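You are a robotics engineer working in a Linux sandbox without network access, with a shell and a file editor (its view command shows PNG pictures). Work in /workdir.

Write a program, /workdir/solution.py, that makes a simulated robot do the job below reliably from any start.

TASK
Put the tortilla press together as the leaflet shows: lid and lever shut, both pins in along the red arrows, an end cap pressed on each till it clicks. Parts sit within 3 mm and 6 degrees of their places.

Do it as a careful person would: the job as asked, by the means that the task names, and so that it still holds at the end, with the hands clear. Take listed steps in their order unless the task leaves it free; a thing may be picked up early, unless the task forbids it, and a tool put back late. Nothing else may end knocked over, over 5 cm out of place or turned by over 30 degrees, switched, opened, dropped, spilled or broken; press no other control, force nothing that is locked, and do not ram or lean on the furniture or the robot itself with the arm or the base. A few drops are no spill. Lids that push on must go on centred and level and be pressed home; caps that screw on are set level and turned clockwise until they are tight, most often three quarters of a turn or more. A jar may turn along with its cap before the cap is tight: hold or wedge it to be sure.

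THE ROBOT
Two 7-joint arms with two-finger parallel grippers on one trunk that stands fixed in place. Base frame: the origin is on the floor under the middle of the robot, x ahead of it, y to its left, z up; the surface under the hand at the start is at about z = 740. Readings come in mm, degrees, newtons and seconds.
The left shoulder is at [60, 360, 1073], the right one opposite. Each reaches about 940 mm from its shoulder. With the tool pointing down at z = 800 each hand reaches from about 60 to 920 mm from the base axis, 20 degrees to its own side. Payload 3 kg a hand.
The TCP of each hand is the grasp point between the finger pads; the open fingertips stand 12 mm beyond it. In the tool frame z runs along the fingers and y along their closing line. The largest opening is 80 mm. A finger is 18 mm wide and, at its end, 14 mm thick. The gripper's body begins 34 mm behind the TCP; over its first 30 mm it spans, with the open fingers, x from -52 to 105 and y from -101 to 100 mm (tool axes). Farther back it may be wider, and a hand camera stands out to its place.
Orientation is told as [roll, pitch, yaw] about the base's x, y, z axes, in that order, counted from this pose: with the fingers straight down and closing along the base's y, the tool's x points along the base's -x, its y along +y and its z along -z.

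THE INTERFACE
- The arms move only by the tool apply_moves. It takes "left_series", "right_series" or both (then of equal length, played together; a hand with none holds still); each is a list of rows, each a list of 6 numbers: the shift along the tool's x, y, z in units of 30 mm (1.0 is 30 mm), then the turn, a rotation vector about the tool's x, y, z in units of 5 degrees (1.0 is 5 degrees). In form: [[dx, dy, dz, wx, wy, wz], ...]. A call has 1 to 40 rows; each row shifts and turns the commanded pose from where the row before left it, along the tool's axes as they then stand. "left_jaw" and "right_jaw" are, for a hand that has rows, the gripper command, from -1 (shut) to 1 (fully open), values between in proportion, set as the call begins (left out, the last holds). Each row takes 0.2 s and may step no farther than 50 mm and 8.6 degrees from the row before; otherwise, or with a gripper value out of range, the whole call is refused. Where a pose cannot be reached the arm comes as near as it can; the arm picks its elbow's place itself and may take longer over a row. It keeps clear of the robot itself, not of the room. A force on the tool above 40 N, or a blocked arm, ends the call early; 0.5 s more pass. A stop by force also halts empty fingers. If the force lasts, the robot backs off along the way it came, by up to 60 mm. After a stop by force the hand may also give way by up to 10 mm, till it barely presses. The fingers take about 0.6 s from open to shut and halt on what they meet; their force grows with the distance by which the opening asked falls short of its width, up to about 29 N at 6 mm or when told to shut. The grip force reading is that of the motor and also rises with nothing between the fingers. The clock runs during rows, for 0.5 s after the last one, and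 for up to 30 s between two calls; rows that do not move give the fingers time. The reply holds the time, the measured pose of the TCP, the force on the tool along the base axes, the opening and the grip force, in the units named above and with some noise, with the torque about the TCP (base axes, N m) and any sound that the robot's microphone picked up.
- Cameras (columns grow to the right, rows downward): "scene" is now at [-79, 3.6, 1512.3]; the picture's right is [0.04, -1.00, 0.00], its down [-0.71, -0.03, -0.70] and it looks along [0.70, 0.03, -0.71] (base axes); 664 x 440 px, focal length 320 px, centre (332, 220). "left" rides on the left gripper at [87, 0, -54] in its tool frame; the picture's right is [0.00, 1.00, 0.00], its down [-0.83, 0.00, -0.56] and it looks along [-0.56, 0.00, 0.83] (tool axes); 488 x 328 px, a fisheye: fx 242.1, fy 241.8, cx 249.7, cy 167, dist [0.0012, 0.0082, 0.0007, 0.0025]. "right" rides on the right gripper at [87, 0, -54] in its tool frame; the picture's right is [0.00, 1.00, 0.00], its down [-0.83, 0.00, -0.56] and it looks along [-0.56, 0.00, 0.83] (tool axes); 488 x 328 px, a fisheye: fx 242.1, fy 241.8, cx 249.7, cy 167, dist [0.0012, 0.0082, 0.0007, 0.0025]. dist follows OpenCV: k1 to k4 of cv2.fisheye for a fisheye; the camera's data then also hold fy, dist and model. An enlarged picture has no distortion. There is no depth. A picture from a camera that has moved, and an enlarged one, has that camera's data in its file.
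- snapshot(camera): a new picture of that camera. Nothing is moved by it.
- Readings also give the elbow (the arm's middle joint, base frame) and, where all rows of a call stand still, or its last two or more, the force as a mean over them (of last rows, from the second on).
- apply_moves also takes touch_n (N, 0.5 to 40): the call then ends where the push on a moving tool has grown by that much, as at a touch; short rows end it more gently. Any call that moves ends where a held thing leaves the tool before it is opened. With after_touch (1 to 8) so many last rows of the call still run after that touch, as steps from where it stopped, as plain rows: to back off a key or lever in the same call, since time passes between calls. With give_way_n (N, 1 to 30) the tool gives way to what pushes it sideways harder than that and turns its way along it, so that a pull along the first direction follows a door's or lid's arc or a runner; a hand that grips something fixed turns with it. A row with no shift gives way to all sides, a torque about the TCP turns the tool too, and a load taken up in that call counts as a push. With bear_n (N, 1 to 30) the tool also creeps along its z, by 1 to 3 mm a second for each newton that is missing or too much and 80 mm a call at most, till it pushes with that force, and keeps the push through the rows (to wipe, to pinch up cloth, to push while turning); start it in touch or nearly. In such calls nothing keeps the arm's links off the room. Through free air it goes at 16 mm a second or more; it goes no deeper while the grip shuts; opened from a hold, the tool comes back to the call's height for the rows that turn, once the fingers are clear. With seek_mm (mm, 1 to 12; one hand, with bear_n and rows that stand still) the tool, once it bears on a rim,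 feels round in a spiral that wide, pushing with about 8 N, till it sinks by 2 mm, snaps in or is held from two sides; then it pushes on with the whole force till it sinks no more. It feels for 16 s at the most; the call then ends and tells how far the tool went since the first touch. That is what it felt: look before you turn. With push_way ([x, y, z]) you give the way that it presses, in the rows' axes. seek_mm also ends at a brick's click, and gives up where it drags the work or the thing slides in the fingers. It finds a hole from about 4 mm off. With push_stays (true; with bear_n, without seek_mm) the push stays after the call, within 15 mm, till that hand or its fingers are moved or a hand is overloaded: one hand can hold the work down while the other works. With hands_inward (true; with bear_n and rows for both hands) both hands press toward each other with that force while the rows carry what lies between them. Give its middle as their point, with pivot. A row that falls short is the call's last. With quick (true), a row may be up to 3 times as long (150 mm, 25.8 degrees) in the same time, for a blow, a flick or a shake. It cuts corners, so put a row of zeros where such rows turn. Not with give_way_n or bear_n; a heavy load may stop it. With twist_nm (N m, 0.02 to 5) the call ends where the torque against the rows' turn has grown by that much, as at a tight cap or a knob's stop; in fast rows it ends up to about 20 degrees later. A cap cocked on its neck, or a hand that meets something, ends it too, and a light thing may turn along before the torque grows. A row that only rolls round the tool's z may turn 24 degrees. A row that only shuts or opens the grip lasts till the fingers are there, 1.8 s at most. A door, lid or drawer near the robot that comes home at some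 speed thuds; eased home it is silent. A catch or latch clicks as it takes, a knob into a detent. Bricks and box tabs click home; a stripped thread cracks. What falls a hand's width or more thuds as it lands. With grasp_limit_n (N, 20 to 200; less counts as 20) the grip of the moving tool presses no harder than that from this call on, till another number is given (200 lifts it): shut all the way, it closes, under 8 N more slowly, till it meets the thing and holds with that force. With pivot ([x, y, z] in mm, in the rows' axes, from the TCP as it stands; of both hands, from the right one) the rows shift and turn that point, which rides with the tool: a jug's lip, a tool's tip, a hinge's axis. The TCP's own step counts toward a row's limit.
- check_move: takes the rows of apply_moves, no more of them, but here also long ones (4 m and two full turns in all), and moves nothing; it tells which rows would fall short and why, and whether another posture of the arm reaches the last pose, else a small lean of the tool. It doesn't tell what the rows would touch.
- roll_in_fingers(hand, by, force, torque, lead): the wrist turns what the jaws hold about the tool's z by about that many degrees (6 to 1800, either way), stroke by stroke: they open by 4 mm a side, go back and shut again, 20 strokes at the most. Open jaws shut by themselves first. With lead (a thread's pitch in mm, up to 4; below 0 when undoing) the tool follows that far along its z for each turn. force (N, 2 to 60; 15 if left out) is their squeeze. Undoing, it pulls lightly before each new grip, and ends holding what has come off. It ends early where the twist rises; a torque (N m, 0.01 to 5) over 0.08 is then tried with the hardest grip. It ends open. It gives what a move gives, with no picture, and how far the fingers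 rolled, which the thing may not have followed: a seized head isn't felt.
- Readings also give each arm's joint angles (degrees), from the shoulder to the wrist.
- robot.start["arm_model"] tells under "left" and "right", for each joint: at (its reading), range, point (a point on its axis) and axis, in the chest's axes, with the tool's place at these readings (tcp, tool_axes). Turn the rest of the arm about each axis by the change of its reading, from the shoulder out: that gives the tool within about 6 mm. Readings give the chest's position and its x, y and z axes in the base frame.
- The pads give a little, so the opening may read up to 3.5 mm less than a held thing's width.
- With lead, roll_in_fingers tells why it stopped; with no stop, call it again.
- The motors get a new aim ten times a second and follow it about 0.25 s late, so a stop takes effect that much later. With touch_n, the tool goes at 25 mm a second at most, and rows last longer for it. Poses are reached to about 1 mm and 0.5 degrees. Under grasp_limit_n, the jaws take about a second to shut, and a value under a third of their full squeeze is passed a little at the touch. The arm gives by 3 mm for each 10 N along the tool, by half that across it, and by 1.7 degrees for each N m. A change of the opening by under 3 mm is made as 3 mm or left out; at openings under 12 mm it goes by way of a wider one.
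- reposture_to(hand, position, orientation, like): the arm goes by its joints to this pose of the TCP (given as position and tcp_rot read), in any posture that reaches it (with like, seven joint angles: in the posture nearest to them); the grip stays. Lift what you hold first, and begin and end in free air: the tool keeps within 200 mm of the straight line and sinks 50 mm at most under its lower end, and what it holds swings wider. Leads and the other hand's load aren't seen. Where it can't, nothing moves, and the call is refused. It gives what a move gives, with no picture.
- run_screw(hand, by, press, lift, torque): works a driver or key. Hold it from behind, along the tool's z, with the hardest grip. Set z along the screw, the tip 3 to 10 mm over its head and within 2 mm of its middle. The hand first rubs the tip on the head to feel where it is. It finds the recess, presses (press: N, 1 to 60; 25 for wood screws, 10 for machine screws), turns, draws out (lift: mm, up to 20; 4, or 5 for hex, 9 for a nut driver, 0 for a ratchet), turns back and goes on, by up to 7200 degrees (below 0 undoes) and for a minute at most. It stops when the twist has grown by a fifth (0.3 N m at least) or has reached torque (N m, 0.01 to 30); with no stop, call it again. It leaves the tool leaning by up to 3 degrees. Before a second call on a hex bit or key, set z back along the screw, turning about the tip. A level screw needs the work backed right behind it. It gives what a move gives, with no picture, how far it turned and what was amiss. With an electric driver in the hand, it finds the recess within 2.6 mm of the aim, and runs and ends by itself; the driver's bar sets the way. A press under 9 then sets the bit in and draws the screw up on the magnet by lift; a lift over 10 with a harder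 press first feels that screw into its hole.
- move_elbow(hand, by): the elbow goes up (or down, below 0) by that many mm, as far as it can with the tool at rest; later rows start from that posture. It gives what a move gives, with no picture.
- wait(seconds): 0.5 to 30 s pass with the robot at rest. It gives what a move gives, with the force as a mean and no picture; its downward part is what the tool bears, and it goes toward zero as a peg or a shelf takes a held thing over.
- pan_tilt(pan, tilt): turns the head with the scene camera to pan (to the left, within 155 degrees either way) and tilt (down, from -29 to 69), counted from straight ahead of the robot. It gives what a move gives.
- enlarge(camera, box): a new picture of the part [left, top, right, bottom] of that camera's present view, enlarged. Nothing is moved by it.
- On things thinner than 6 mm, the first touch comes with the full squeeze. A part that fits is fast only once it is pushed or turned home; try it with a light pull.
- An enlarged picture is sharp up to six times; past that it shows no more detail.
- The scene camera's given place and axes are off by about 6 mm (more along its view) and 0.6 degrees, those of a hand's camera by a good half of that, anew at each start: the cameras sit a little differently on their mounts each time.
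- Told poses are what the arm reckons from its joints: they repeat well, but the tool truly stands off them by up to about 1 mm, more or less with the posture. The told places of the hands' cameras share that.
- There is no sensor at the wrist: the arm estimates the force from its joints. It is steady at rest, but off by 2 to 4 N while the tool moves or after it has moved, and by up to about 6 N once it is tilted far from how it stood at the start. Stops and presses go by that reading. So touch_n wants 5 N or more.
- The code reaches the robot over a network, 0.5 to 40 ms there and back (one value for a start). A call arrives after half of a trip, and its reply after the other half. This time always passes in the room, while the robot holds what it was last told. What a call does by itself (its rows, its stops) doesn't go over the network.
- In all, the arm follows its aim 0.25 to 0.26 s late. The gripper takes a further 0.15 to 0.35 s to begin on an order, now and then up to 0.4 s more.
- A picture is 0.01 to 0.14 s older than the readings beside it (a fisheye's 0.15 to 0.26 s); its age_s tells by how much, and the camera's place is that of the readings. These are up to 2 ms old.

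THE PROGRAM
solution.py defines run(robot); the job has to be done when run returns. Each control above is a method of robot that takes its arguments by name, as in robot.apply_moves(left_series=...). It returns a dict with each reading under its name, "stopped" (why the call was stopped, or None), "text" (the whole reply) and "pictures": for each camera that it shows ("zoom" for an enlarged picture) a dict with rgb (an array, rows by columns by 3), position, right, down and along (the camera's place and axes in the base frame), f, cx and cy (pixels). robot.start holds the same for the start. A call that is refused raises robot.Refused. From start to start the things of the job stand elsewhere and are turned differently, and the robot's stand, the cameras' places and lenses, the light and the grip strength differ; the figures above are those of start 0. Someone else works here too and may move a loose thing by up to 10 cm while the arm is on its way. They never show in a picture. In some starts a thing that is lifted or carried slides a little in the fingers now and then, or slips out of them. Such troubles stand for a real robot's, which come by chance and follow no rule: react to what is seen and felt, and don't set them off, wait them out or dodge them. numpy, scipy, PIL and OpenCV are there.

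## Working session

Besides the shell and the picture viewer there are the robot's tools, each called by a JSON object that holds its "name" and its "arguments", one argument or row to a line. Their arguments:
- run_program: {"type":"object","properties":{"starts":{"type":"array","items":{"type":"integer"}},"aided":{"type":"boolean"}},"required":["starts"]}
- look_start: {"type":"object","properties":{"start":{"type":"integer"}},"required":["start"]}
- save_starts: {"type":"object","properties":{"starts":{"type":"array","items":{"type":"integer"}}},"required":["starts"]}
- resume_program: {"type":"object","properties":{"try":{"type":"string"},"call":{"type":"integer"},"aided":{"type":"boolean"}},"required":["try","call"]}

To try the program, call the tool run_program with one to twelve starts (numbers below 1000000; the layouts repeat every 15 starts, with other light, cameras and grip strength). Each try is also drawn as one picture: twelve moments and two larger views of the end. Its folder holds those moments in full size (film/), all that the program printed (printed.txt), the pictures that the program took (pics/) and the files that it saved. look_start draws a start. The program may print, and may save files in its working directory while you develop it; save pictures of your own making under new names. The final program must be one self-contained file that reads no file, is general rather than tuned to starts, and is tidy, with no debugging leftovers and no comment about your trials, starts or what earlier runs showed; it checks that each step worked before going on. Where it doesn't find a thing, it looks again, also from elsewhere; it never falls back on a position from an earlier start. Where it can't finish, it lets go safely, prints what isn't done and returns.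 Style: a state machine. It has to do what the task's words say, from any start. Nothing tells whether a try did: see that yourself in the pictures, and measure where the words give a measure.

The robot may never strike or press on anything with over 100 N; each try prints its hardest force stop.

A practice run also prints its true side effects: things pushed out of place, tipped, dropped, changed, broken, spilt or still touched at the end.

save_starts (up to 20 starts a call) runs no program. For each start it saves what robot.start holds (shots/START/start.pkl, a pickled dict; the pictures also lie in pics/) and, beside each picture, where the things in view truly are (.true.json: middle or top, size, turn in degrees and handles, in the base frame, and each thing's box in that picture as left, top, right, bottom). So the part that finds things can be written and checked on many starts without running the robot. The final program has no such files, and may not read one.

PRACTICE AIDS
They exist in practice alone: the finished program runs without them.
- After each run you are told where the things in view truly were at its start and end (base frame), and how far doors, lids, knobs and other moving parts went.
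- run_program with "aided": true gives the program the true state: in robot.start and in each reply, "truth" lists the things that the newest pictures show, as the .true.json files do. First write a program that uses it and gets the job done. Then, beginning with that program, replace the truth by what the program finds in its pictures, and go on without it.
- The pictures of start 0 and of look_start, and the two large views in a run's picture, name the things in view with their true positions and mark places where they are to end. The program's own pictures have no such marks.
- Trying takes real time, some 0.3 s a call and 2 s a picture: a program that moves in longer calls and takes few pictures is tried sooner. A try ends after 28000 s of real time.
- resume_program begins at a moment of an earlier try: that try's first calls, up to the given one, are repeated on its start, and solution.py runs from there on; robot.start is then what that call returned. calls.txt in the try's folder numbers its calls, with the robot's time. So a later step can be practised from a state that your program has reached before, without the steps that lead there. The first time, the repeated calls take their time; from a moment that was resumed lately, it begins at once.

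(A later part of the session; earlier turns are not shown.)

```bash
cd /workdir && cat src/00_head.py src/10_geom.py src/20_shapes.py src/30_vision.py
```

```text
import contextlib
import copy
import functools
import itertools
import math

import cv2
import numpy as np
from scipy.spatial import ConvexHull
from scipy.spatial.transform import Rotation

# ---------------------------------------------------------------- geometry

EX, EY, EZ = np.eye(3)
DOWN = np.diag([-1.0, 1.0, -1.0])       # tool axes with the fingers straight down


def unit(v):
    v = np.asarray(v, float)
    return v / np.maximum(np.linalg.norm(v, axis=-1, keepdims=True), 1e-12)


def norm(v):
    return float(np.linalg.norm(v))


def wrap(angle):
    return (angle + 180.0) % 360.0 - 180.0


def turn(vector):
    """Rotation matrix of a rotation vector in degrees."""
    return cv2.Rodrigues(np.radians(np.asarray(vector, float)))[0]


def turn_vector(R):
    return np.degrees(Rotation.from_matrix(R).as_rotvec())


def rx(angle):
    return turn(EX * angle)


def ry(angle):
    return turn(EY * angle)


def rz(angle):
    return turn(EZ * angle)


def angle_between(a, b):
    return math.degrees(math.acos(np.clip(unit(a) @ unit(b), -1, 1)))


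def heading(v):
    return math.degrees(math.atan2(v[1], v[0]))


class Pose:
    """A rigid transform; `a @ b` chains two, `a(points)` maps points."""

    def __init__(self, p=(0, 0, 0), R=None):
        self.p = np.array(p, float)
        self.R = np.eye(3) if R is None else np.array(R, float)

    def __matmul__(self, other):
        return Pose(self.R @ other.p + self.p, self.R @ other.R)

    def __call__(self, points):
        return np.asarray(points, float) @ self.R.T + self.p

    def __repr__(self):
        angles = Rotation.from_matrix(self.R).as_euler("xyz", degrees=True)
        return "(%.1f, %.1f, %.1f | %.1f, %.1f, %.1f)" % (*self.p, *angles)

    @property
    def inv(self):
        return Pose(-self.R.T @ self.p, self.R.T)

    @property
    def yaw(self):
        return heading(self.R[:, 1]) - 90.0

    def shifted(self, by):
        return Pose(self.p + by, self.R)

    def nudged(self, step):
        """Shifted by step[:3] (mm) and turned about its origin by step[3:] (degrees), in the outer axes."""
        return Pose(self.p + step[:3], turn(step[3:]) @ self.R)

    def gap(self, other):
        """Distance (mm) and angle (degrees) to another pose."""
        return norm(other.p - self.p), norm(turn_vector(self.R.T @ other.R))

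    def toward(self, other, part):
        return Pose(self.p + part * (other.p - self.p), self.R @ turn(part * turn_vector(self.R.T @ other.R)))


def frame_along(z, x_hint=EX):
    """Axes with the given z, and x as near to the hint as can be."""
    z = unit(z)
    if abs(z @ unit(x_hint)) > 0.99:
        x_hint = EY if abs(z[1]) < 0.7 else EZ
    y = unit(np.cross(z, x_hint))
    return np.column_stack([np.cross(y, z), y, z])


# ---------------------------------------------------------------- shapes

def spread(a, b, spacing):
    """Points along a line, about `spacing` apart."""
    count = max(1, round(norm(b - a) / spacing))
    return a + ((np.arange(count) + 0.5) / count)[:, None] * (b - a)


def thinned(points, spacing):
    """Indices of one point per cube of that size."""
    return np.unique(np.floor(points / spacing).astype(int), axis=0, return_index=True)[1]


def circle(centre, axis, radius, sides=24):
    angles = np.arange(sides) * 2 * np.pi / sides
    return centre + radius * np.column_stack([np.cos(angles), np.sin(angles)]) @ frame_along(axis)[:, :2].T


class Solid:
    """The convex hull of some corners."""

    def __init__(self, corners, red=False):
        self.corners = np.array(corners, float)
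        self.red = red
        self.hull = ConvexHull(self.corners)
        self.planes = np.unique(self.hull.equations.round(6) + 0.0, axis=0)

    def edges(self):
        """Both ends of each edge, with the normals of the two faces that meet there."""
        faces, normals = self.hull.simplices, self.hull.equations[:, :3]
        for i, neighbours in enumerate(self.hull.neighbors):
            for k, j in enumerate(neighbours):
                if i < j and normals[i] @ normals[j] < 0.99999:
                    a, b = self.corners[np.delete(faces[i], k)]
                    yield a, b, normals[i], normals[j]

    def skin(self, spacing):
        triangles = self.corners[self.hull.simplices]
        sides = triangles[:, 1:] - triangles[:, :1]
        areas = np.linalg.norm(np.cross(sides[:, 0], sides[:, 1]), axis=1) / 2
        chosen = np.repeat(triangles, np.ceil(4 * areas / spacing ** 2).astype(int), axis=0)
        shares = np.random.default_rng(0).dirichlet(np.ones(3), len(chosen))
        return np.vstack([self.corners, np.einsum("nk,nkj->nj", shares, chosen)])


def box(xs, ys, zs):
    return Solid(list(itertools.product(xs, ys, zs)))


def rod(start, axis, profile, red=False, sides=24):
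    """A round piece; the profile lists (distance along the axis, radius)."""
    axis = unit(axis)
    return Solid(np.vstack([circle(start + far * axis, axis, radius, sides) for far, radius in profile]), red)


def mark(corners, normal):
    """A closed line that shows on a flat face."""
    corners = np.array(corners, float)
    return [(a, b, normal) for a, b in zip(corners, np.roll(corners, 1, axis=0))]


def bore(centre, normal, radius=4.4):
    return mark(circle(np.array(centre, float), normal, radius, 12), normal)


class Shape:
    """A thing made of convex solids: tells its outline, what it hides and how far points are from it."""

    CREASE = 0.3        # weight of an edge between two visible faces, against 1 for a silhouette

    def __init__(self, solids, marks=(), spacing=3.0):
        self.solids, self.marks, self.spacing = solids, marks, spacing
        self.planes = np.vstack([solid.planes for solid in solids])
        self.firsts = np.cumsum([0] + [len(solid.planes) for solid in solids[:-1]])
        self.corners = np.vstack([solid.corners for solid in solids])
        self.low, self.high = self.corners.min(0), self.corners.max(0)
        self.middle = (self.low + self.high) / 2
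        self.radius = np.linalg.norm(self.corners - self.middle, axis=1).max()

    def joined(self, other, pose):
        """This shape with another one fixed to it at a pose."""
        solids = [Solid(pose(solid.corners), solid.red) for solid in other.solids]
        marks = [(pose(a), pose(b), pose.R @ normal) for a, b, normal in other.marks]
        return Shape(self.solids + solids, [*self.marks, *marks], min(self.spacing, 2.0))

    def distances(self, points):
        """For each point and solid a lower bound of the distance, below zero inside."""
        return np.maximum.reduceat(points @ self.planes[:, :3].T + self.planes[:, 3], self.firsts, axis=1)

    def hides(self, points, eye):
        room = -(points @ self.planes[:, :3].T + self.planes[:, 3] + 0.25)
        rate = (eye - points) @ self.planes[:, :3].T
        part = room / np.where(np.abs(rate) < 1e-9, 1e-9, rate)
        enters = np.maximum.reduceat(np.where(rate <= -1e-9, part, 0), self.firsts, axis=1)
        leaves = np.minimum.reduceat(np.where(rate > -1e-9, part, 1), self.firsts, axis=1)
        return ((np.maximum(enters, 0) < leaves) & (leaves < 1)).any(1)

    def skin(self):
        """Points on the surface, and which of them are red."""
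        parts = [solid.skin(1.5 * self.spacing) for solid in self.solids]
        points = np.vstack(parts)
        red = np.repeat([solid.red for solid in self.solids], [len(part) for part in parts])
        depths = [self.distances(batch).min(1) for batch in np.array_split(points, 1 + len(points) // 500)]
        outer = np.flatnonzero(np.concatenate(depths) > -0.2)
        keep = outer[thinned(points[outer], 1.5 * self.spacing)]
        return points[keep], red[keep]

    def edges(self):
        """Rows of point, direction, two face normals, and the weight when both faces show."""
        rows = [np.r_[p, unit(b - a), n, n, 1.0] for a, b, n in self.marks for p in spread(a, b, self.spacing)]
        for k, solid in enumerate(self.solids):
            for a, b, n, m in solid.edges():
                points = spread(a, b, self.spacing)
                sharp = n @ m < 0.8
                over_n, over_m, outside = (
                    (np.delete(self.distances(points + 0.8 * unit(way)), k, axis=1) < 0).any(1)
                    for way in (n - m, m - n, n + m))
                for p, on_n, on_m, out in zip(points, over_n, over_m, outside):
                    if not (on_n or on_m or out):
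                        rows.append(np.r_[p, unit(b - a), n, m, self.CREASE * sharp])
                    elif sharp and out and on_n != on_m:
                        face = m if on_n else n
                        rows.append(np.r_[p, unit(b - a), face, face, self.CREASE])
        return np.array(rows)

    def outline(self, eye):
        """Points, directions and weights of the edges that show from the eye."""
        rows = self.edges
        sight = eye - rows[:, :3]
        first, second = (sight * rows[:, 6:9]).sum(1) > 0, (sight * rows[:, 9:12]).sum(1) > 0
        weights = np.where(first & second, rows[:, 12], first | second)
        shown = np.flatnonzero(weights > 0)
        shown = shown[~self.hides(rows[shown, :3], eye)]
        return rows[shown, :3], rows[shown, 3:6], weights[shown]


# The press. Base: origin on the table under the disc, y toward the low ears, red arrows on the +x side.
# Lid: origin under its disc, y toward its knuckle. Lever: origin in its knuckle, y toward the handle.
# Pin: origin in its head, y toward the tip. Cap: origin in its middle, y toward its mouth.

LOW_BORE = np.array([0.0, 98.0, 43.0])
TALL_BORE = np.array([0.0, -100.4, 61.0])
EAR_OUT = 24.0
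PLATE_TOP = 28.0
PIN_TIP = 67.0
FEET = np.array([[-48, -48, 0], [48, -48, 0], [-48, 48, 0], [48, 48, 0], [0, -100, 0]], float)
HANDLE_START = np.array([0.0, 140.5, 3.0])
HANDLE_WAY = unit([0.0, 70.2, 14.0])


def knuckle(centre):
    return rod(centre, EX, [(-13, 11), (13, 11)]), bore(centre + 13 * EX, EX) + bore(centre - 13 * EX, -EX)


def base_shape():
    solids = [rod(0 * EZ, EZ, [(21, 80), (PLATE_TOP, 80)], sides=96), box((-46, 46), (-113, 111), (20.5, 27.3))]
    solids += [rod(foot, EZ, [(0, 8), (21, 10)], sides=12) for foot in FEET]
    marks = []
    for hole in (LOW_BORE, TALL_BORE):
        for side in (EX, -EX):
            solids += [rod(hole, side, [(14, 11), (EAR_OUT, 11)]),
                       box((14 * side[0], EAR_OUT * side[0]), (hole[1] - 9.3, hole[1] + 9.3), (27.3, hole[2]))]
            marks += bore(hole + 14 * side, -side) + bore(hole + EAR_OUT * side, side)
        arrow = [(27, 0), (36, 6), (36, 2), (45, 2), (45, -2), (36, -2), (36, -6)]
        marks += mark([(x, hole[1] + y, 27.4) for x, y in arrow], EZ)
    return Shape(solids, marks)


def lid_shape():
    hinge, marks = knuckle(LOW_BORE - PLATE_TOP * EZ)
    disc = rod(0 * EZ, EZ, [(0, 80), (4, 80)], sides=96)
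    return Shape([disc, box((-6.6, 6.6), (-62, 91), (4, 25.7)), hinge], marks)


def lever_shape():
    hinge, marks = knuckle(np.zeros(3))
    handle = rod(HANDLE_START, HANDLE_WAY, [(0, 8.2), (71.6, 8.2)], red=True)
    return Shape([hinge, box((-6.8, 6.8), (8, 143), (-6.8, 6.8)), handle], marks, spacing=2.0)


def rest_shape(width, length, posts):
    return Shape([box((-width / 2, width / 2), (-length / 2, length / 2), (0, 8))] + posts)


@functools.lru_cache(maxsize=None)
def fingers_shape(opening):
    """The fingers in tool axes, at an opening in mm."""
    solids = []
    for side in (1, -1):
        solids.append(box((-9, 9), (side * opening / 2, side * (opening / 2 + 14.5)), (-6, 12)))
        solids.append(Solid([(x, side * (opening / 2 + y), z) for x in (-10.5, 10.5)
                             for y, z in ((10, -6), (15, -6), (27, -24), (27, -36), (14, -36))]))
    return Shape(solids)


def pads_shape(opening):
    """The lines of the finger pads that a hand's camera sees, and by which it is calibrated."""
    lines = [((8, 1, 10.15), (8, 13, 10.15)), ((9, 9.8, -5), (9, 9.8, 8)), ((9, 14.75, -4), (9, 14.75, 8)),
             ((8, 8.5, -6), (-8, 8.5, -6)), ((-8.9, 0.5, -6), (-8.9, 7.5, -6)), ((9, 0.5, -6), (9, 9.5, -6)),
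             ((9, 0, -6), (3.5, 0, -6))]
    marks = [(*((np.array(line) + (opening / 2 - 0.2) * EY) * [1, side, 1]), unit([1, 0, -1]))
             for line in lines for side in (1, -1)]
    return Shape([box((-1, 1), (-1, 1), (-201, -199))], marks, spacing=0.7)


PALM = Shape([Solid([(x * wide, y * long, z) for x in (-1, 1) for y in (-1, 1)
                     for wide, long, z in ((18, 96, -34), (22, 101, -42), (30, 101, -112))]),
              box((-53, -22), (-16, 16), (-87, -43)),
              Solid([(x, y, z) for y in (-14, 14) for x, z in ((97, -46), (111, -66), (90, -80), (76, -61))]),
              rod(np.array([84.0, 0, -70]), [-54, 0, -26], [(0, 6), (60, 6)], sides=4),
              rod(-122 * EZ, EY, [(40, 10), (101, 10)], sides=4),
              rod(-130 * EZ, -EX - EY, [(40, 26), (88, 20)], sides=6),
              rod(0 * EZ, -EZ, [(108, 46), (260, 46)], sides=8)], spacing=4.0)
BASE = base_shape()
LID = lid_shape()
LEVER = lever_shape()
PIN = Shape([rod(0 * EY, EY, [(-6, 8), (-5, 9), (6, 9)]), rod(0 * EY, EY, [(6, 4), (60, 4), (PIN_TIP, 1.5)])],
            spacing=1.5)
CAP = Shape([rod(0 * EY, EY, [(-8, 7.5), (-6.5, 9), (8, 9)], red=True)], bore(8 * EY, EY, 5.9), spacing=1.5)
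PLAIN_CAP = Shape(CAP.solids, spacing=1.5)
PIN_REST = rest_shape(120, 90, [box((x - 7.6, x + 7.6), (y - 3, y + 3), (8, 30)) for x in (-35, 35) for y in (-17, 22)])
CAP_REST = rest_shape(120, 60, [box((x - 9.5, x + 9.5), (-9.5, 9.5), (8, 22)) for x in (-30, 30)])
LEVER_REST = rest_shape(70, 200, [box((-11.3, 11.3), (y - 4, y + 4), (8, 22)) for y in (-33, 65)])
LEAFLET = Shape([Solid([(x, y, z) for y in (-210, 210) for x, z in ((-96, 0), (96, 0), (0, 265))])], spacing=10.0)
TABLE = Shape([box((0, 1), (-600, 600), (-30, 0))], [(y * EY, y * EY + 500 * EX, EZ) for y in (-600, 600)], spacing=15.0)


# ---------------------------------------------------------------- vision

class Camera:
    """How a camera's true place and focal length differ from the told ones."""

    def __init__(self, shift, tilt):
        self.pose, self.zoom = Pose(), 1.0
        self.slack = np.repeat([shift, tilt], 3)


def told_pose(picture):
    u, _, vt = np.linalg.svd(np.column_stack([picture["right"], picture["down"], picture["along"]]))
    return Pose(picture["position"], u @ vt)


def stitched(tiles):
    """One picture out of several enlargements that were taken from the same place."""
    f = float(np.median([tile["f"] for tile in tiles]))
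    spans = np.array([(np.array([[0, 0], tile["rgb"].shape[1::-1]]) - [tile["cx"], tile["cy"]]) * f / tile["f"]
                      for tile in tiles])
    centre = -spans[:, 0].min(0)
    size = tuple(int(n) for n in spans[:, 1].max(0) + centre)
    total = np.zeros((size[1], size[0], 4), np.float32)
    for tile, span in zip(tiles, spans):
        rows, columns = (np.minimum(np.arange(n), np.arange(n)[::-1]) + 0.01 for n in tile["rgb"].shape[:2])
        weight = np.outer(rows, columns)[..., None]
        scale = f / tile["f"]
        shift = span[0] + centre + (scale - 1) / 2
        total += cv2.warpAffine(np.dstack([tile["rgb"] * weight, weight]).astype(np.float32),
                                np.array([[scale, 0, shift[0]], [0, scale, shift[1]]]), size)
    covered = total[..., 3] > 0
    rgb = total[..., :3] / np.maximum(total[..., 3:], 1e-9)
    rgb[~covered] = np.median(rgb[covered], axis=0)
    return dict(tiles[0], rgb=rgb.round().astype(np.uint8), f=f, cx=centre[0], cy=centre[1])


class View:
    """An undistorted picture; `hands` lists the (shape, pose) of grippers that may hide things in it."""

    def __init__(self, picture, camera, hands=()):
        self.rgb, self.camera, self.hands = picture["rgb"], camera, list(hands)
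        self.told, self.told_f = told_pose(picture), picture["f"]
        self.centre = np.array([picture["cx"], picture["cy"]]) - 0.5
        self.size = np.array(self.rgb.shape[1::-1])
        self.image = cv2.GaussianBlur(np.log(self.rgb.astype(np.float32) + 25), (0, 0), 1.0)

    @property
    def pose(self):
        return self.told @ self.camera.pose

    @property
    def f(self):
        return self.told_f * self.camera.zoom

    def redness(self):
        excess = self.image[..., 0] - self.image[..., 1:].max(2)
        return np.clip((excess - 0.38) / 0.2, 0, 1)

    def reds(self):
        """This view with no edges but those round what is red."""
        view = copy.copy(self)
        view.image = np.dstack([self.redness / 2] * 2)
        return view

    def project(self, points):
        seen = self.pose.inv(points)
        return self.centre + self.f * seen[:, :2] / np.maximum(seen[:, 2:], 1.0)

    def shows(self, points, blockers=()):
        pixels = self.project(points)
        shown = ((pixels > 3) & (pixels < self.size - 4)).all(1)
        eye = self.pose.p
        for shape, pose in [*blockers, *self.hands]:
            rays, middle = unit(points - eye), pose(shape.middle) - eye
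            near = np.flatnonzero(shown & (np.linalg.norm(np.cross(rays, middle), axis=1) < shape.radius))
            if len(near):
                shown[near] = ~shape.hides(pose.inv(points[near]), pose.inv(eye))
        return shown

    def sample(self, image, pixels):
        pixels = pixels.astype(np.float32)
        return cv2.remap(image, pixels[..., 0], pixels[..., 1], cv2.INTER_LINEAR, borderMode=cv2.BORDER_REPLICATE)

    def edges_near(self, pixels, normals, reach):
        """Offset and sharpness (0 to 1) of the three clearest edges within `reach` pixels along each normal."""
        offsets = np.arange(-reach - 2, reach + 3)
        lines = pixels[:, None] + offsets[:, None] * normals[:, None]
        beside = 2 * normals[:, None, ::-1] * [1, -1]
        colours = sum(self.sample(self.image, lines + k * beside) for k in (-1, 0, 1)) / 3
        slope = np.linalg.norm(colours[:, 2:] - colours[:, :-2], axis=2) / 2
        before, here, after = slope[:, :-2], slope[:, 1:-1], slope[:, 2:]
        peaks = np.where((here > before) & (here >= after), here, 0)
        fraction = np.clip(0.5 * (before - after) / np.minimum(before - 2 * here + after, -1e-9), -0.5, 0.5)
        best = np.argsort(-peaks, axis=1)[:, :3]
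        strength = np.take_along_axis(peaks, best, 1) ** 2
        return offsets[2:-2][best] + np.take_along_axis(fraction, best, 1), strength / (strength + 0.04 ** 2)

    def colour_fit(self, shape, pose, blockers, if_hidden):
        """How far (0 to 1) the picture is red where a shape is."""
        skin, red = shape.skin
        points = pose(skin[red])
        points = points[self.shows(points, blockers)]
        if len(points) <= 0.3 * red.sum():
            return if_hidden if red.any() else 1.0
        return min(1.0, self.sample(self.redness, self.project(points)[None]).mean() / 0.5)

    def shows_hole(self, centre, axis, radius):
        """Whether a round face is clearly darker in its middle than at its rim."""
        inner, rim = (self.sample(self.image, self.project(circle(centre, axis, share * radius))[None])[..., 0]
                      for share in (0.33, 0.8))
        return np.median(rim) - np.percentile(inner, 20) > 0.22

    def unexplained(self, known):
        """A mask of the picture: 0 on the known (shape, pose) pairs, 1 elsewhere."""
        mask = np.ones(self.rgb.shape[:2], np.float32)
        for shape, pose in known:
            for solid in shape.solids:
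                if self.pose.inv(pose(solid.corners))[:, 2].min() > 10:
                    cv2.fillConvexPoly(mask, cv2.convexHull(self.project(pose(solid.corners)).astype(np.int32)), 0)
        return cv2.erode(mask, np.ones((5, 5)))

    def plan_maps(self, corner, cells, cell, z, mask):
        """The plane at height z seen from above: eight maps of edges by their direction, then one of red."""
        fine = cell / 2
        to_camera = self.pose.inv
        lens = np.array([[self.f, 0, self.centre[0]], [0, self.f, self.centre[1]], [0, 0, 1]])
        warp = lens @ np.column_stack([fine * to_camera.R[:, :2], to_camera([*corner, z])])
        step = fine * self.f / max(to_camera([*(corner + cells * fine), z])[2], 30.0)
        image = cv2.GaussianBlur(self.image, (0, 0), 0.4 * step) if step > 1.5 else self.image
        plan, red, mask = (cv2.warpPerspective(source, warp, tuple(int(n) for n in 2 * cells), borderMode=border,
                                               flags=cv2.INTER_LINEAR | cv2.WARP_INVERSE_MAP)
                           for source, border in ((image, cv2.BORDER_REPLICATE), (self.redness, cv2.BORDER_CONSTANT),
                                                  (mask, cv2.BORDER_CONSTANT)))
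        gx, gy = (cv2.Sobel(plan, -1, *order, scale=1 / 8) for order in ((1, 0), (0, 1)))
        cosine, sine = (gx * gx - gy * gy).sum(2), (2 * gx * gy).sum(2)
        power = np.hypot(cosine, sine) + 1e-9
        sharpness = mask * power / (power + 0.05 ** 2)
        maps = []
        for angle in np.arange(8) * np.pi / 4:
            agreement = np.maximum((cosine * math.cos(angle) + sine * math.sin(angle)) / power, 0)
            maps.append(cv2.blur(cv2.dilate(sharpness * agreement ** 2, np.ones((3, 3))), (3, 3))[::2, ::2])
        maps = [maps[k] - 0.4 * maps[k - 4] for k in range(8)]
        return maps + [np.ascontiguousarray((red * mask)[::2, ::2])]


def likeness(view, shape, lies, middle, half, cell, known):
    """For each lie, a map of how well the view shows the shape at the places within `half` cells of `middle`."""
    border = math.ceil((shape.radius + norm(shape.middle) + 30) / cell)
    corner = middle[:2] - (half + border) * cell
    wide, high = 2 * half + 1
    eye = view.pose.p
    mask = view.unexplained([*known, *view.hands])
    maps = functools.lru_cache(maxsize=None)(lambda z: view.plan_maps(corner, 2 * (half + border) + 1, cell, z, mask))
    skin, red = shape.skin
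    reds = skin[red][np.linspace(0, red.sum() - 1, 24).astype(int)] if red.any() else skin[:0]
    for lie in lies:
        pose = Pose([*middle[:2], lie.p[2]], lie.R)
        points, ways, weights = shape.outline(pose.inv(eye))
        order = np.searchsorted(np.cumsum(weights), (np.arange(64) + 0.5) / 64 * weights.sum())
        points, ways = pose(points[order]), ways[order] @ pose.R.T
        sights = (points - eye) / (points - eye)[:, 2:]
        ways = ways - ways[:, 2:] * sights
        kinds = np.round(np.arctan2(ways[:, 0], -ways[:, 1]) * 8 / np.pi).astype(int) % 8
        points, kinds = np.vstack([points, pose(reds)]), np.r_[kinds, np.full(len(reds), 8)]
        levels = np.round(points[:, 2] / (8 * cell)) * 8 * cell
        points = eye + (points - eye) * ((levels - eye[2]) / (points[:, 2] - eye[2]))[:, None]
        places = np.clip(np.round((points[:, :2] - middle[:2]) / cell).astype(int) + border, 0, 2 * border)
        score = np.zeros((high, wide), np.float32)
        for level, kind, (i, j) in zip(levels, kinds, places):
            score += maps(level)[kind][j:j + high, i:i + wide]
        yield score / len(kinds)


def search(views, shape, lies, middle, reach, cell, known=(), count=3):
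    """The likeliest poses of a shape, best first.

    Each lie gives a height and an orientation; it is tried at all places within `reach` (x, y) of `middle`.
    """
    half = np.ceil(np.broadcast_to(reach, 2) / cell).astype(int)
    best, which = np.full(2 * half[::-1] + 1, -1, np.float32), np.zeros(2 * half[::-1] + 1, int)
    for index, scores in enumerate(zip(*(likeness(view, shape, lies, middle, half, cell, known) for view in views))):
        score = sum(scores) / len(views)
        which[score > best] = index
        best = np.maximum(best, score)
    found = []
    apart = max(1, round(0.25 * shape.radius / cell))
    for _ in range(count):
        j, i = np.unravel_index(np.argmax(best), best.shape)
        if best[j, i] <= 0:
            break
        lie = lies[which[j, i]]
        found.append((float(best[j, i]), Pose([*(middle[:2] + ([i, j] - half) * cell), lie.p[2]], lie.R)))
        best[max(0, j - apart):j + apart + 1, max(0, i - apart):i + apart + 1] = -1
    return found


class Guess:
    """A shape at a pose; `slack` tells how far it may be from the expected one, in mm and degrees along its axes."""

    def __init__(self, shape, pose, slack, views=None, expected=None, focus=(0, math.inf)):
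        self.shape, self.pose, self.slack, self.views = shape, pose, np.array(slack, float), views
        self.expected = expected or pose
        self.focus = focus      # centre and radius of the piece of the shape that counts
        self.support = 0.0      # the share of its visible outline that lies on edges of the pictures
        self.shown = 0.0        # the length of that outline in mm
        self.score = 0.0        # how sure it is that the thing is there


class Match:
    """The outline of a guess in a view, and the edges of the picture near it; lengths are in mm."""

    def __init__(self, view, guess, blockers, reach):
        self.view, self.guess = view, guess
        camera = view.pose
        points, ways, weights = guess.shape.outline(guess.pose.inv(camera.p))
        counted = np.linalg.norm(points - guess.focus[0], axis=1) < guess.focus[1]
        points, ways = guess.pose(points), ways @ guess.pose.R.T
        self.normals = np.cross(unit(points - camera.p), ways)
        shown = counted & view.shows(points, blockers) & (np.linalg.norm(self.normals, axis=1) > 0.3)
        self.points, self.normals, self.weights = points[shown], unit(self.normals[shown]), weights[shown]
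        if shown.any():
            pixels = view.project(self.points)
            across = unit((view.project(self.points + 0.1 * ways[shown]) - pixels)[:, ::-1] * [1, -1])
            rate = ((view.project(self.points + 0.1 * self.normals) - pixels) * across).sum(1)[:, None] / 0.1
            self.pixel = float(np.median(1 / np.abs(rate)))
            self.reach = max(reach, 2.5 * self.pixel)
            offsets, self.sharpness = view.edges_near(pixels, across, math.ceil(self.reach / self.pixel))
            self.offsets = offsets / rate

    def leverage(self, frame):
        """How the outline moves along its normals as the frame shifts and turns along its own axes."""
        turning = np.radians(np.cross(self.points - frame.p, self.normals))
        return np.hstack([self.normals @ frame.R, turning @ frame.R])

    def pull(self, moved, width):
        """Where each point is drawn to and how firmly, once the outline has moved that far."""
        shares = self.sharpness * np.exp(-0.5 * ((self.offsets - moved[:, None]) / width) ** 2)
        total = shares.sum(1)
        return (shares * self.offsets).sum(1) / (total + 1e-9), self.weights * total / (total + 0.15)

    def support(self):
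        tolerance = 0.45 + 0.9 * self.pixel
        return self.weights @ (self.sharpness * np.exp(-0.5 * (self.offsets / tolerance) ** 2)).max(1)


def fit(views, guesses, blockers=(), cameras=(), reaches=(6, 4, 2.5, 1.5, 1)):
    """Moves the guesses, and the listed cameras, till the outlines lie on the edges in the views."""
    bodies = [*guesses, *cameras]
    starts = [guess.expected for guess in guesses] + [camera.pose for camera in cameras]
    columns = {body: slice(6 * k, 6 * k + 6) for k, body in enumerate(bodies)}
    stiffness = 1 / np.concatenate([body.slack for body in bodies]) ** 2

    def matches(reach):
        every = (Match(view, guess, [*blockers, *((g.shape, g.pose) for g in guesses
                                                  if g is not guess and view in (g.views or views))], reach)
                 for guess in guesses for view in guess.views or views)
        return [match for match in every if len(match.points)]

    for reach in reaches:
        found = matches(reach)
        slopes = [np.zeros((len(match.points), len(stiffness))) for match in found]
        for match, slope in zip(found, slopes):
            slope[:, columns[match.guess]] = match.leverage(match.guess.pose)
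            if match.view.camera in columns:
                slope[:, columns[match.view.camera]] = -match.leverage(match.view.pose)
        strain = np.concatenate([np.r_[(start.inv @ body.pose).p, turn_vector(start.R.T @ body.pose.R)]
                                 for start, body in zip(starts, bodies)])
        step = np.zeros(len(stiffness))
        for share in (0.5, 0.4, 0.33, 0.33):
            matrix, force = np.diag(stiffness), -stiffness * strain
            for match, slope in zip(found, slopes):
                goal, weights = match.pull(slope @ step, share * match.reach)
                weights = weights / (0.4 ** 2 + match.pixel ** 2 + (0.2 * match.reach) ** 2)
                matrix = matrix + slope.T @ (weights[:, None] * slope)
                force = force + slope.T @ (weights * goal)
            step = np.linalg.solve(matrix, force)
        for body in bodies:
            body.pose = body.pose @ Pose(step[columns[body]][:3], turn(step[columns[body]][3:]))
    found = matches(reaches[-1])
    for guess in guesses:
        own = [match for match in found if match.guess is guess]
        weight = sum(match.weights.sum() for match in own)
        guess.shown = weight * guess.shape.spacing
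        guess.support = sum(match.support() for match in own) / max(weight, 1e-9)
```

```bash
cd /workdir && cat src/40_world.py
```

```text
# ---------------------------------------------------------------- the things and where they are

TABLE_Z = 740.0


class Grip:
    """The tool in a thing's axes: closing along x, its camera toward `way` * y, its fingers pitched toward +y.

    With a `side` the same grip is turned about the thing's y; the thing is then laid down with that side up.
    """

    def __init__(self, y, z, way, width, opening, pitch=0, side=0, frame=Pose(), laid=Pose()):
        self.pose = rolled(Pose(), side) @ frame @ Pose([0, y, z], rx(pitch) @ frame_along(-EZ, way * EY))
        self.laid = rolled(laid, -side)
        self.width, self.opening = width, opening


def rolled(pose, roll):
    return pose @ Pose(R=ry(roll))


def stands(pose):
    return abs(pose.R[2, 1]) > 0.7


def both_ways(*angles):
    return (0, *(side * angle for angle in angles for side in (1, -1)))


PITCHES = both_ways(10, 20, 30)
SIDES = (0, 90, 180, 270)
HANDLE = Pose(HANDLE_START, frame_along(np.cross(EX, HANDLE_WAY)))


def spine_grips(places, ways=(1, -1)):
    return [Grip(y, 27, way, 14, 40, pitch) for pitch in PITCHES for way in ways for y in places]


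def bar_grips(places, ways=(-1, 1), sides=(0,), pitches=PITCHES):
    return [Grip(y, 7, way, 14, 28, pitch, side) for pitch in pitches for way in ways for y in places for side in sides]


def handle_grips():
    return [Grip(y, z, way, 16, 26, pitch, 0, rolled(HANDLE, roll + side), rolled(Pose(), -side))
            for z in (4, 8) for roll in both_ways(15, 30, 34) for pitch in both_ways(15) for way in (1, -1)
            for y in (20, 40, 60) for side in SIDES]


def toppling_grips():
    """On a cap that stands on its end; it is put down so far tilted that it falls on its side."""
    return [Grip(-8.5, 4.6, -1, 17, 32, 55, side, laid=Pose(3 * EZ, rx(-30))) for side in range(0, 360, 30)]


def ear_grips(hole):
    return [Grip(hole[1], hole[2] + 5, way, 48, 80, pitch) for pitch in PITCHES for way in (1, -1)]


def centring_grips(aside):
    """On the lever and the lid's spine at once."""
    return [Grip(0, 55, way, 14, 34, pitch, frame=Pose(aside * EX)) for pitch in PITCHES for way in (1, -1)]


class Kind:
    """What is known beforehand about a sort of thing: how it is searched for, and how it is gripped."""

    def __init__(self, name, shape, cell, yaws, lie=Pose(), twins=(), slack=(6, 6, 0.2, 0.03, 0.03, 5), enough=0.45,
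                 sure=0.0, leans=(), nudges=(), grips=(), spare_grips=(), rolls=(0,), rises=(0,)):
        self.name, self.shape, self.cell, self.yaws = name, shape, cell, yaws
        self.small = shape.radius < 50      # a pin or a cap
        self.lie = lie                      # its pose at yaw 0 when it rests on a level face
        self.twins = [Pose(), *twins]       # turns that leave it looking much the same
        self.nudges = nudges                # and small moves that do
        self.slack = np.array(slack, float)
        self.enough, self.sure = enough, sure       # scores from which a find counts, and from which it ends the search
        self.leans = leans                  # turns at which a long part may rest on other things
        self.grips = grips                  # by which it is fitted with the camera on the hinge, best first
        self.spare_grips = spare_grips      # by which it is only brought within reach
        self.rolls = rolls                  # turns about its y by which a grip may differ
        self.rises = rises                  # and mm by which it may be higher

    def poses(self, height, lie=None):
        lie = lie or self.lie
        return [Pose(lie.p + height * EZ, rz(yaw) @ lie.R) for yaw in self.yaws]

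    def leaning_poses(self, headings, heights):
        """Its poses at all leans, with the lowest corner at those heights over the table."""
        return [Pose((TABLE_Z + height - (self.shape.corners @ lean[2]).min()) * EZ, rz(yaw) @ lean)
                for lean in self.leans for yaw in headings for height in heights]


def yaws(step, low=0, high=360):
    return np.arange(low, high, step)


HALF_TURN = Pose(R=rz(180))
ON_PIN_REST, ON_CAP_REST = Pose(30 * EZ), Pose(29 * EZ)

TABLE_KIND = Kind("table", TABLE, 8, yaws(1, -1, 2), slack=(20, 20, 0.1, 0.01, 0.01, 0.5), enough=0.15)
LEAFLET_KIND = Kind("leaflet", LEAFLET, 6, yaws(3, -45, 46), slack=(10, 10, 0.2, 0.03, 0.03, 3), enough=0.2)
BASE_KIND = Kind("base", BASE, 4, yaws(5), twins=[HALF_TURN], enough=0.35)
ROUGH_BASE_KIND = Kind("base", BASE, 4, yaws(5), twins=[HALF_TURN], slack=(8, 8, 8, 0.6, 0.6, 5), enough=0.4)
LID_KIND = Kind("lid", LID, 4, yaws(6), twins=[HALF_TURN], slack=(6, 6, 1.5, 1, 1, 5), sure=0.72,
                leans=[rx(pitch) @ ry(roll) for pitch, roll in itertools.product(both_ways(7, 14, 21), repeat=2)],
                grips=spine_grips([40, 25, 55], [1]), spare_grips=spine_grips([12, -45, 70]))
LEVER_KIND = Kind("lever", LEVER, 3, yaws(4), Pose(14 * EZ), [rolled(Pose(), side) for side in SIDES[1:]],
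                  slack=(6, 6, 6, 4, 4, 4), sure=0.66, nudges=[Pose(by * EY) for by in (-10, -5, 5, 10)],
                  leans=[rx(pitch) @ ry(side) for pitch in both_ways(4, 8, 12, 16, 20) for side in SIDES],
                  grips=bar_grips([55, 45, 65, 35], [-1]),
                  spare_grips=bar_grips([85, 55, 115, 25], sides=SIDES) + handle_grips(),
                  rolls=both_ways(5, 10), rises=(0, 2, 4))
PIN_KIND = Kind("pin", PIN, 1.5, yaws(6), Pose(9 * EZ, rx(-5)), [Pose(61 * EY, rz(180))], slack=(3, 3, 1.5, 2, 0.1, 6),
                enough=0.54, sure=0.66, nudges=[Pose(4 * EY), Pose(-4 * EY), Pose(R=rz(4)), Pose(R=rz(-4))],
                leans=[rx(pitch) for pitch in (-5, 3, -13, 11, -21)], grips=[Grip(0, 3, -1, 17, 36)],
                spare_grips=[Grip(y, z, way, width, width + 9, pitch) for pitch in PITCHES for way in (-1, 1)
                             for y, z, width in ((0, 3, 17), (22, 6, 8), (45, 7, 8))],
                rolls=both_ways(5, 10, 15, 20, 25), rises=(0, 1, 2.8, 4))
CAP_KIND = Kind("cap", CAP, 1.5, yaws(15, 90, 270), Pose(9 * EZ), [Pose(R=rx(-90))], slack=(3, 3, 1.5, 2, 0.1, 15),
                grips=[Grip(-7.5, 10, 1, 17, 30, 35), Grip(-5, 10, -1, 17, 30, 25)],
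                spare_grips=[Grip(0, 7, way, 17, 32, pitch) for pitch in PITCHES for way in (-1, 1)] + toppling_grips(),
                rolls=both_ways(5, 10, 15), rises=(0, 1, 2))
PIN_REST_KIND = Kind("pin rest", PIN_REST, 3, yaws(5, 0, 180), twins=[HALF_TURN], enough=0.35)
CAP_REST_KIND = Kind("cap rest", CAP_REST, 3, yaws(5, 0, 180), enough=0.35)
LEVER_REST_KIND = Kind("lever rest", LEVER_REST, 3, yaws(4, 0, 180), twins=[HALF_TURN], enough=0.35)


class Step:
    """A part, its seat on the base, and the way out of that seat to where the part is free."""

    def __init__(self, name, kind, seat, out, sides, hole):
        self.name, self.kind, self.seat, self.out, self.sides, self.hole = name, kind, seat, out, sides, hole
        self.small = kind.small
        self.rolls = kind.rolls if self.small else (0,)

    def offsets(self, seen):
        """How far a part at that pose in the base's axes is out and aside (mm) and turned (degrees), at the hinge."""
        point = self.seat.p if self.small else self.hole
        off = seen(self.seat.inv(point)) - point
        out = off @ unit(self.out)
        angle = angle_between(seen.R[:, 1], self.seat.R[:, 1]) if self.small else self.seat.gap(seen)[1]
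        return out, norm(off - out * unit(self.out)), angle


def hinge_steps(name, kind, seat, sides, hole):
    return [Step(name, kind, seat, 28 * EZ, sides, hole),
            Step("pin of the " + name, PIN_KIND, Pose(hole + 30 * EX, rz(90)), 68 * EX, ["right"], hole),
            Step("cap of the " + name, CAP_KIND, Pose(hole - 32.5 * EX, rz(-90)), -19 * EX, ["left"], hole)]


STEPS = (hinge_steps("lid", LID_KIND, Pose(PLATE_TOP * EZ), ["left", "right"], LOW_BORE)
         + hinge_steps("lever", LEVER_KIND, Pose(TALL_BORE), ["right", "left"], TALL_BORE))
BACKING = Grip(-19.3, 6, -1, 0, 0, 25)      # shut fingertips against the head of a pin
PRESSING = Grip(-22.3, 5, 1, 0, 0, 35)      # and against the end of a cap


@functools.lru_cache(maxsize=None)
def press_shape(done):
    """The base with the parts of that many steps on it."""
    return press_shape(done - 1).joined(STEPS[done - 1].kind.shape, STEPS[done - 1].seat) if done else BASE


class Thing:
    def __init__(self, kind, pose=None):
        self.kind, self.name, self.shape = kind, kind.name, kind.shape
        self.pose = pose        # None while it is not found, or in a hand

    @property
    def body(self):
        return self.shape, self.pose

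    @property
    def middle(self):
        return self.pose(self.shape.middle)


def clearance(shape, pose, bodies, limit=30.0):
    """The least distance, up to `limit`, between a shape at a pose and some (shape, pose) pairs."""
    least = limit
    middle, inverse = pose(shape.middle), pose.inv
    for other, where in bodies:
        if norm(where(other.middle) - middle) < shape.radius + other.radius + least:
            points = (inverse @ where)(other.skin[0])
            near = ((points > shape.low - least) & (points < shape.high + least)).all(1)
            if near.any():
                least = min(least, shape.distances(points[near]).min())
    return least


class World:
    def __init__(self):
        self.table, self.leaflet, self.base = Thing(TABLE_KIND), Thing(LEAFLET_KIND), Thing(BASE_KIND)
        self.pin_rest, self.cap_rest = Thing(PIN_REST_KIND), Thing(CAP_REST_KIND)
        self.rests = [Thing(LEVER_REST_KIND), self.pin_rest, self.cap_rest]
        self.loose = [Thing(step.kind) for step in STEPS]       # the parts that are not on the press yet

    @property
    def done(self):
        return len(STEPS) - len(self.loose)

    @property
    def things(self):
        return sorted([self.base, self.leaflet, *self.loose, *self.rests],
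                      key=lambda thing: (thing.kind.small, thing in self.rests))

    def parts(self, kind, base=None):
        """The loose parts of a kind that have been found, the nearest to the base first."""
        found = [thing for thing in self.loose if thing.kind is kind and thing.pose]
        return sorted(found, key=lambda thing: norm(thing.middle - (base or self.base.pose).p))

    def used_up(self, index, base):
        """The loose parts that are taken for the steps up to that one."""
        kinds = [step.kind for step in STEPS[self.done:index + 1]]
        return [thing for kind in set(kinds) for thing in self.parts(kind, base)[:kinds.count(kind)]]

    def bodies(self, *left_out):
        return [thing.body for thing in self.things if thing.pose and thing not in left_out]

    def seated(self):
        return [(step.kind.shape, self.base.pose @ step.seat) for step in STEPS[:self.done]]

    def count_in(self, thing):
        """Makes a part that is seated a piece of the press."""
        self.loose.remove(thing)
        self.base.shape = press_shape(self.done)

    def count_out(self):
        """Takes the last step back, so that it is checked again; gives its part."""
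        step = STEPS[self.done - 1]
        self.loose.append(Thing(step.kind, self.base.pose @ step.seat))
        self.base.shape = press_shape(self.done)
        return self.loose[-1]

    def inside(self, points):
        """How far some points stay inside the table's front and side edges."""
        x, y, _ = self.table.pose.inv(np.atleast_2d(points)).T
        return min(x.min(), 600 - np.abs(y).max())

    def haunts(self, thing):
        """Where a thing may be, the likeliest first: pairs of its poses there and some areas as (middle, reach)."""
        kind = thing.kind
        if thing is self.table:
            return self.nearby(thing, 30) if thing.pose else [(kind.poses(TABLE_Z), [(np.array([570, 100]), (170, 300))])]
        corner = self.table.pose.p[:2]
        if thing is self.leaflet:
            return [(kind.poses(TABLE_Z), [(corner + [480, 0], (250, 500))])]
        top = [(corner + [290, y], (290, 200)) for y in (-400, 0, 400)]
        haunts = [(kind.poses(TABLE_Z), top)]
        for rest, sort, lie in ((self.pin_rest, PIN_KIND, ON_PIN_REST), (self.cap_rest, CAP_KIND, ON_CAP_REST)):
            if kind is sort and rest.pose:
                haunts.insert(0, (kind.poses(TABLE_Z, lie), [(rest.middle, 55)]))
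        if self.base.pose and thing in self.loose:
            haunts.append((kind.poses(TABLE_Z + PLATE_TOP) + kind.poses(TABLE_Z + 48), [(self.base.middle, 130)]))
        if kind.leans and not kind.small:
            haunts.append((kind.leaning_poses(yaws(6), (0, 28)), top))
        return haunts

    def nearby(self, thing, reach):
        """The haunts of a thing that has been seen, but only roughly."""
        kind, pose = thing.kind, thing.pose
        turns = np.array(both_ways(*(kind.yaws[1:7] - kind.yaws[0])))
        axes = rz(pose.yaw) if kind is CAP_KIND else pose.R
        haunts = [([Pose(pose.p, rz(yaw) @ axes) for yaw in turns], [(pose.p, reach)])]
        if kind.leans:
            haunts.append((kind.leaning_poses(pose.yaw + turns, range(0, 49, 6)), [(pose.p, 2 * reach)]))
        return haunts

    def rate(self, thing, pose, views, others, reaches=(6, 4, 2.5, 1.5, 1), slack=None, expected=None):
        """Fits a thing from that pose on; the guess gets a score, 0 where the thing cannot be there."""
        kind = thing.kind
        height = pose.p[2] - kind.lie.p[2] - TABLE_Z
        if slack is None and kind.small and abs(height) < 3 and not stands(pose):
            pose, slack = pose.shifted(-height * EZ), kind.slack * [1, 1, 0.1, 1, 1, 1]     # it lies on the table
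        guess = Guess(thing.shape, pose, kind.slack if slack is None else slack, expected=expected)
        fit(views, [guess], others, reaches=reaches)
        whole = thing.shape.outline(guess.pose.inv(views[0].pose.p))[2].sum() * thing.shape.spacing
        guess.score = guess.support * min(1.0, guess.shown / (0.3 * whole))
        return guess

    def refine(self, thing, pose, views, others):
        """The best fit of a thing from that pose on and from some beside it."""
        return max((self.rate(thing, pose @ nudge, views, others, (4, 2.5, 1.5, 1))
                    for nudge in (Pose(), *thing.kind.nudges)), key=lambda guess: guess.score)

    def sighting(self, thing, views, lies, areas, left_out, doubts):
        """The best fit of a thing in one haunt, if it is good enough."""
        kind, others, heights = thing.kind, self.bodies(thing, *left_out), [lie.p[2] for lie in lies]
        under = self.rests * (thing not in self.rests) + [self.base] * bool(max(heights) > TABLE_Z + 25)
        known = self.bodies(thing, *left_out, *under)
        searched = views if np.ptp(heights) else views[:1]
        hits = sorted((hit for area in areas for hit in search(searched, thing.shape, lies, *area, kind.cell, known)),
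                      key=lambda hit: -hit[0])
        rated = []
        for (alike, pose), twin in itertools.product(hits[:4], kind.twins):
            if alike > 0.7 * hits[0][0]:
                guess = self.rate(thing, pose @ twin, views, others, (1.5 * kind.cell + 2,) * len(views) + (4, 2.5, 1.5))
                guess = self.refine(thing, guess.pose, views, others) if len(views) > 1 else guess
                if thing in self.loose:
                    guess.score *= views[0].colour_fit(thing.shape, guess.pose, others, 0.5)
                guess.score -= sum(0.15 if guess.pose.gap(place)[0] < 15 else 0.05 for sort, place in doubts if sort is kind)
                rated.append((alike + guess.score - 0.05 * stands(guess.pose), guess))
        return next((guess for _, guess in sorted(rated, key=lambda pair: -pair[0])
                     if guess.score > kind.enough and self.may_be(thing, guess.pose, left_out)), None)

    def find(self, thing, views, haunts, left_out=(), doubts=()):
        """Searches for a thing till it is sure of it, and tells whether it was found.

        `doubts` lists the (kind, pose) of earlier finds that a closer look did not bear out.
        """
        best = None
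        for lies, areas in haunts:
            guess = self.sighting(thing, views, lies, areas, left_out, doubts)
            if guess and (best is None or guess.score > best.score):
                best = guess
            if best and best.score > thing.kind.sure:
                break
        if best:
            thing.pose = best.pose
        return best is not None

    def may_be(self, thing, pose, left_out):
        """Whether a thing at that pose would be on the table, and not deep in it or in another thing."""
        if thing is self.table:
            return True
        corners = pose(thing.shape.corners)
        in_plates = (-rest.shape.distances(rest.pose.inv(corners))[:, 0].min() for rest in self.rests if rest.pose)
        if thing.kind.small and max(in_plates, default=0) > 3:
            return False
        depth = -clearance(thing.shape, pose, self.bodies(thing, *left_out, *self.rests))
        if thing in self.loose:
            depth = max(depth, TABLE_Z - corners[:, 2].min())
        return self.inside(pose(thing.shape.middle)) > 0 and depth < (5 if thing.kind.small else 9)
```

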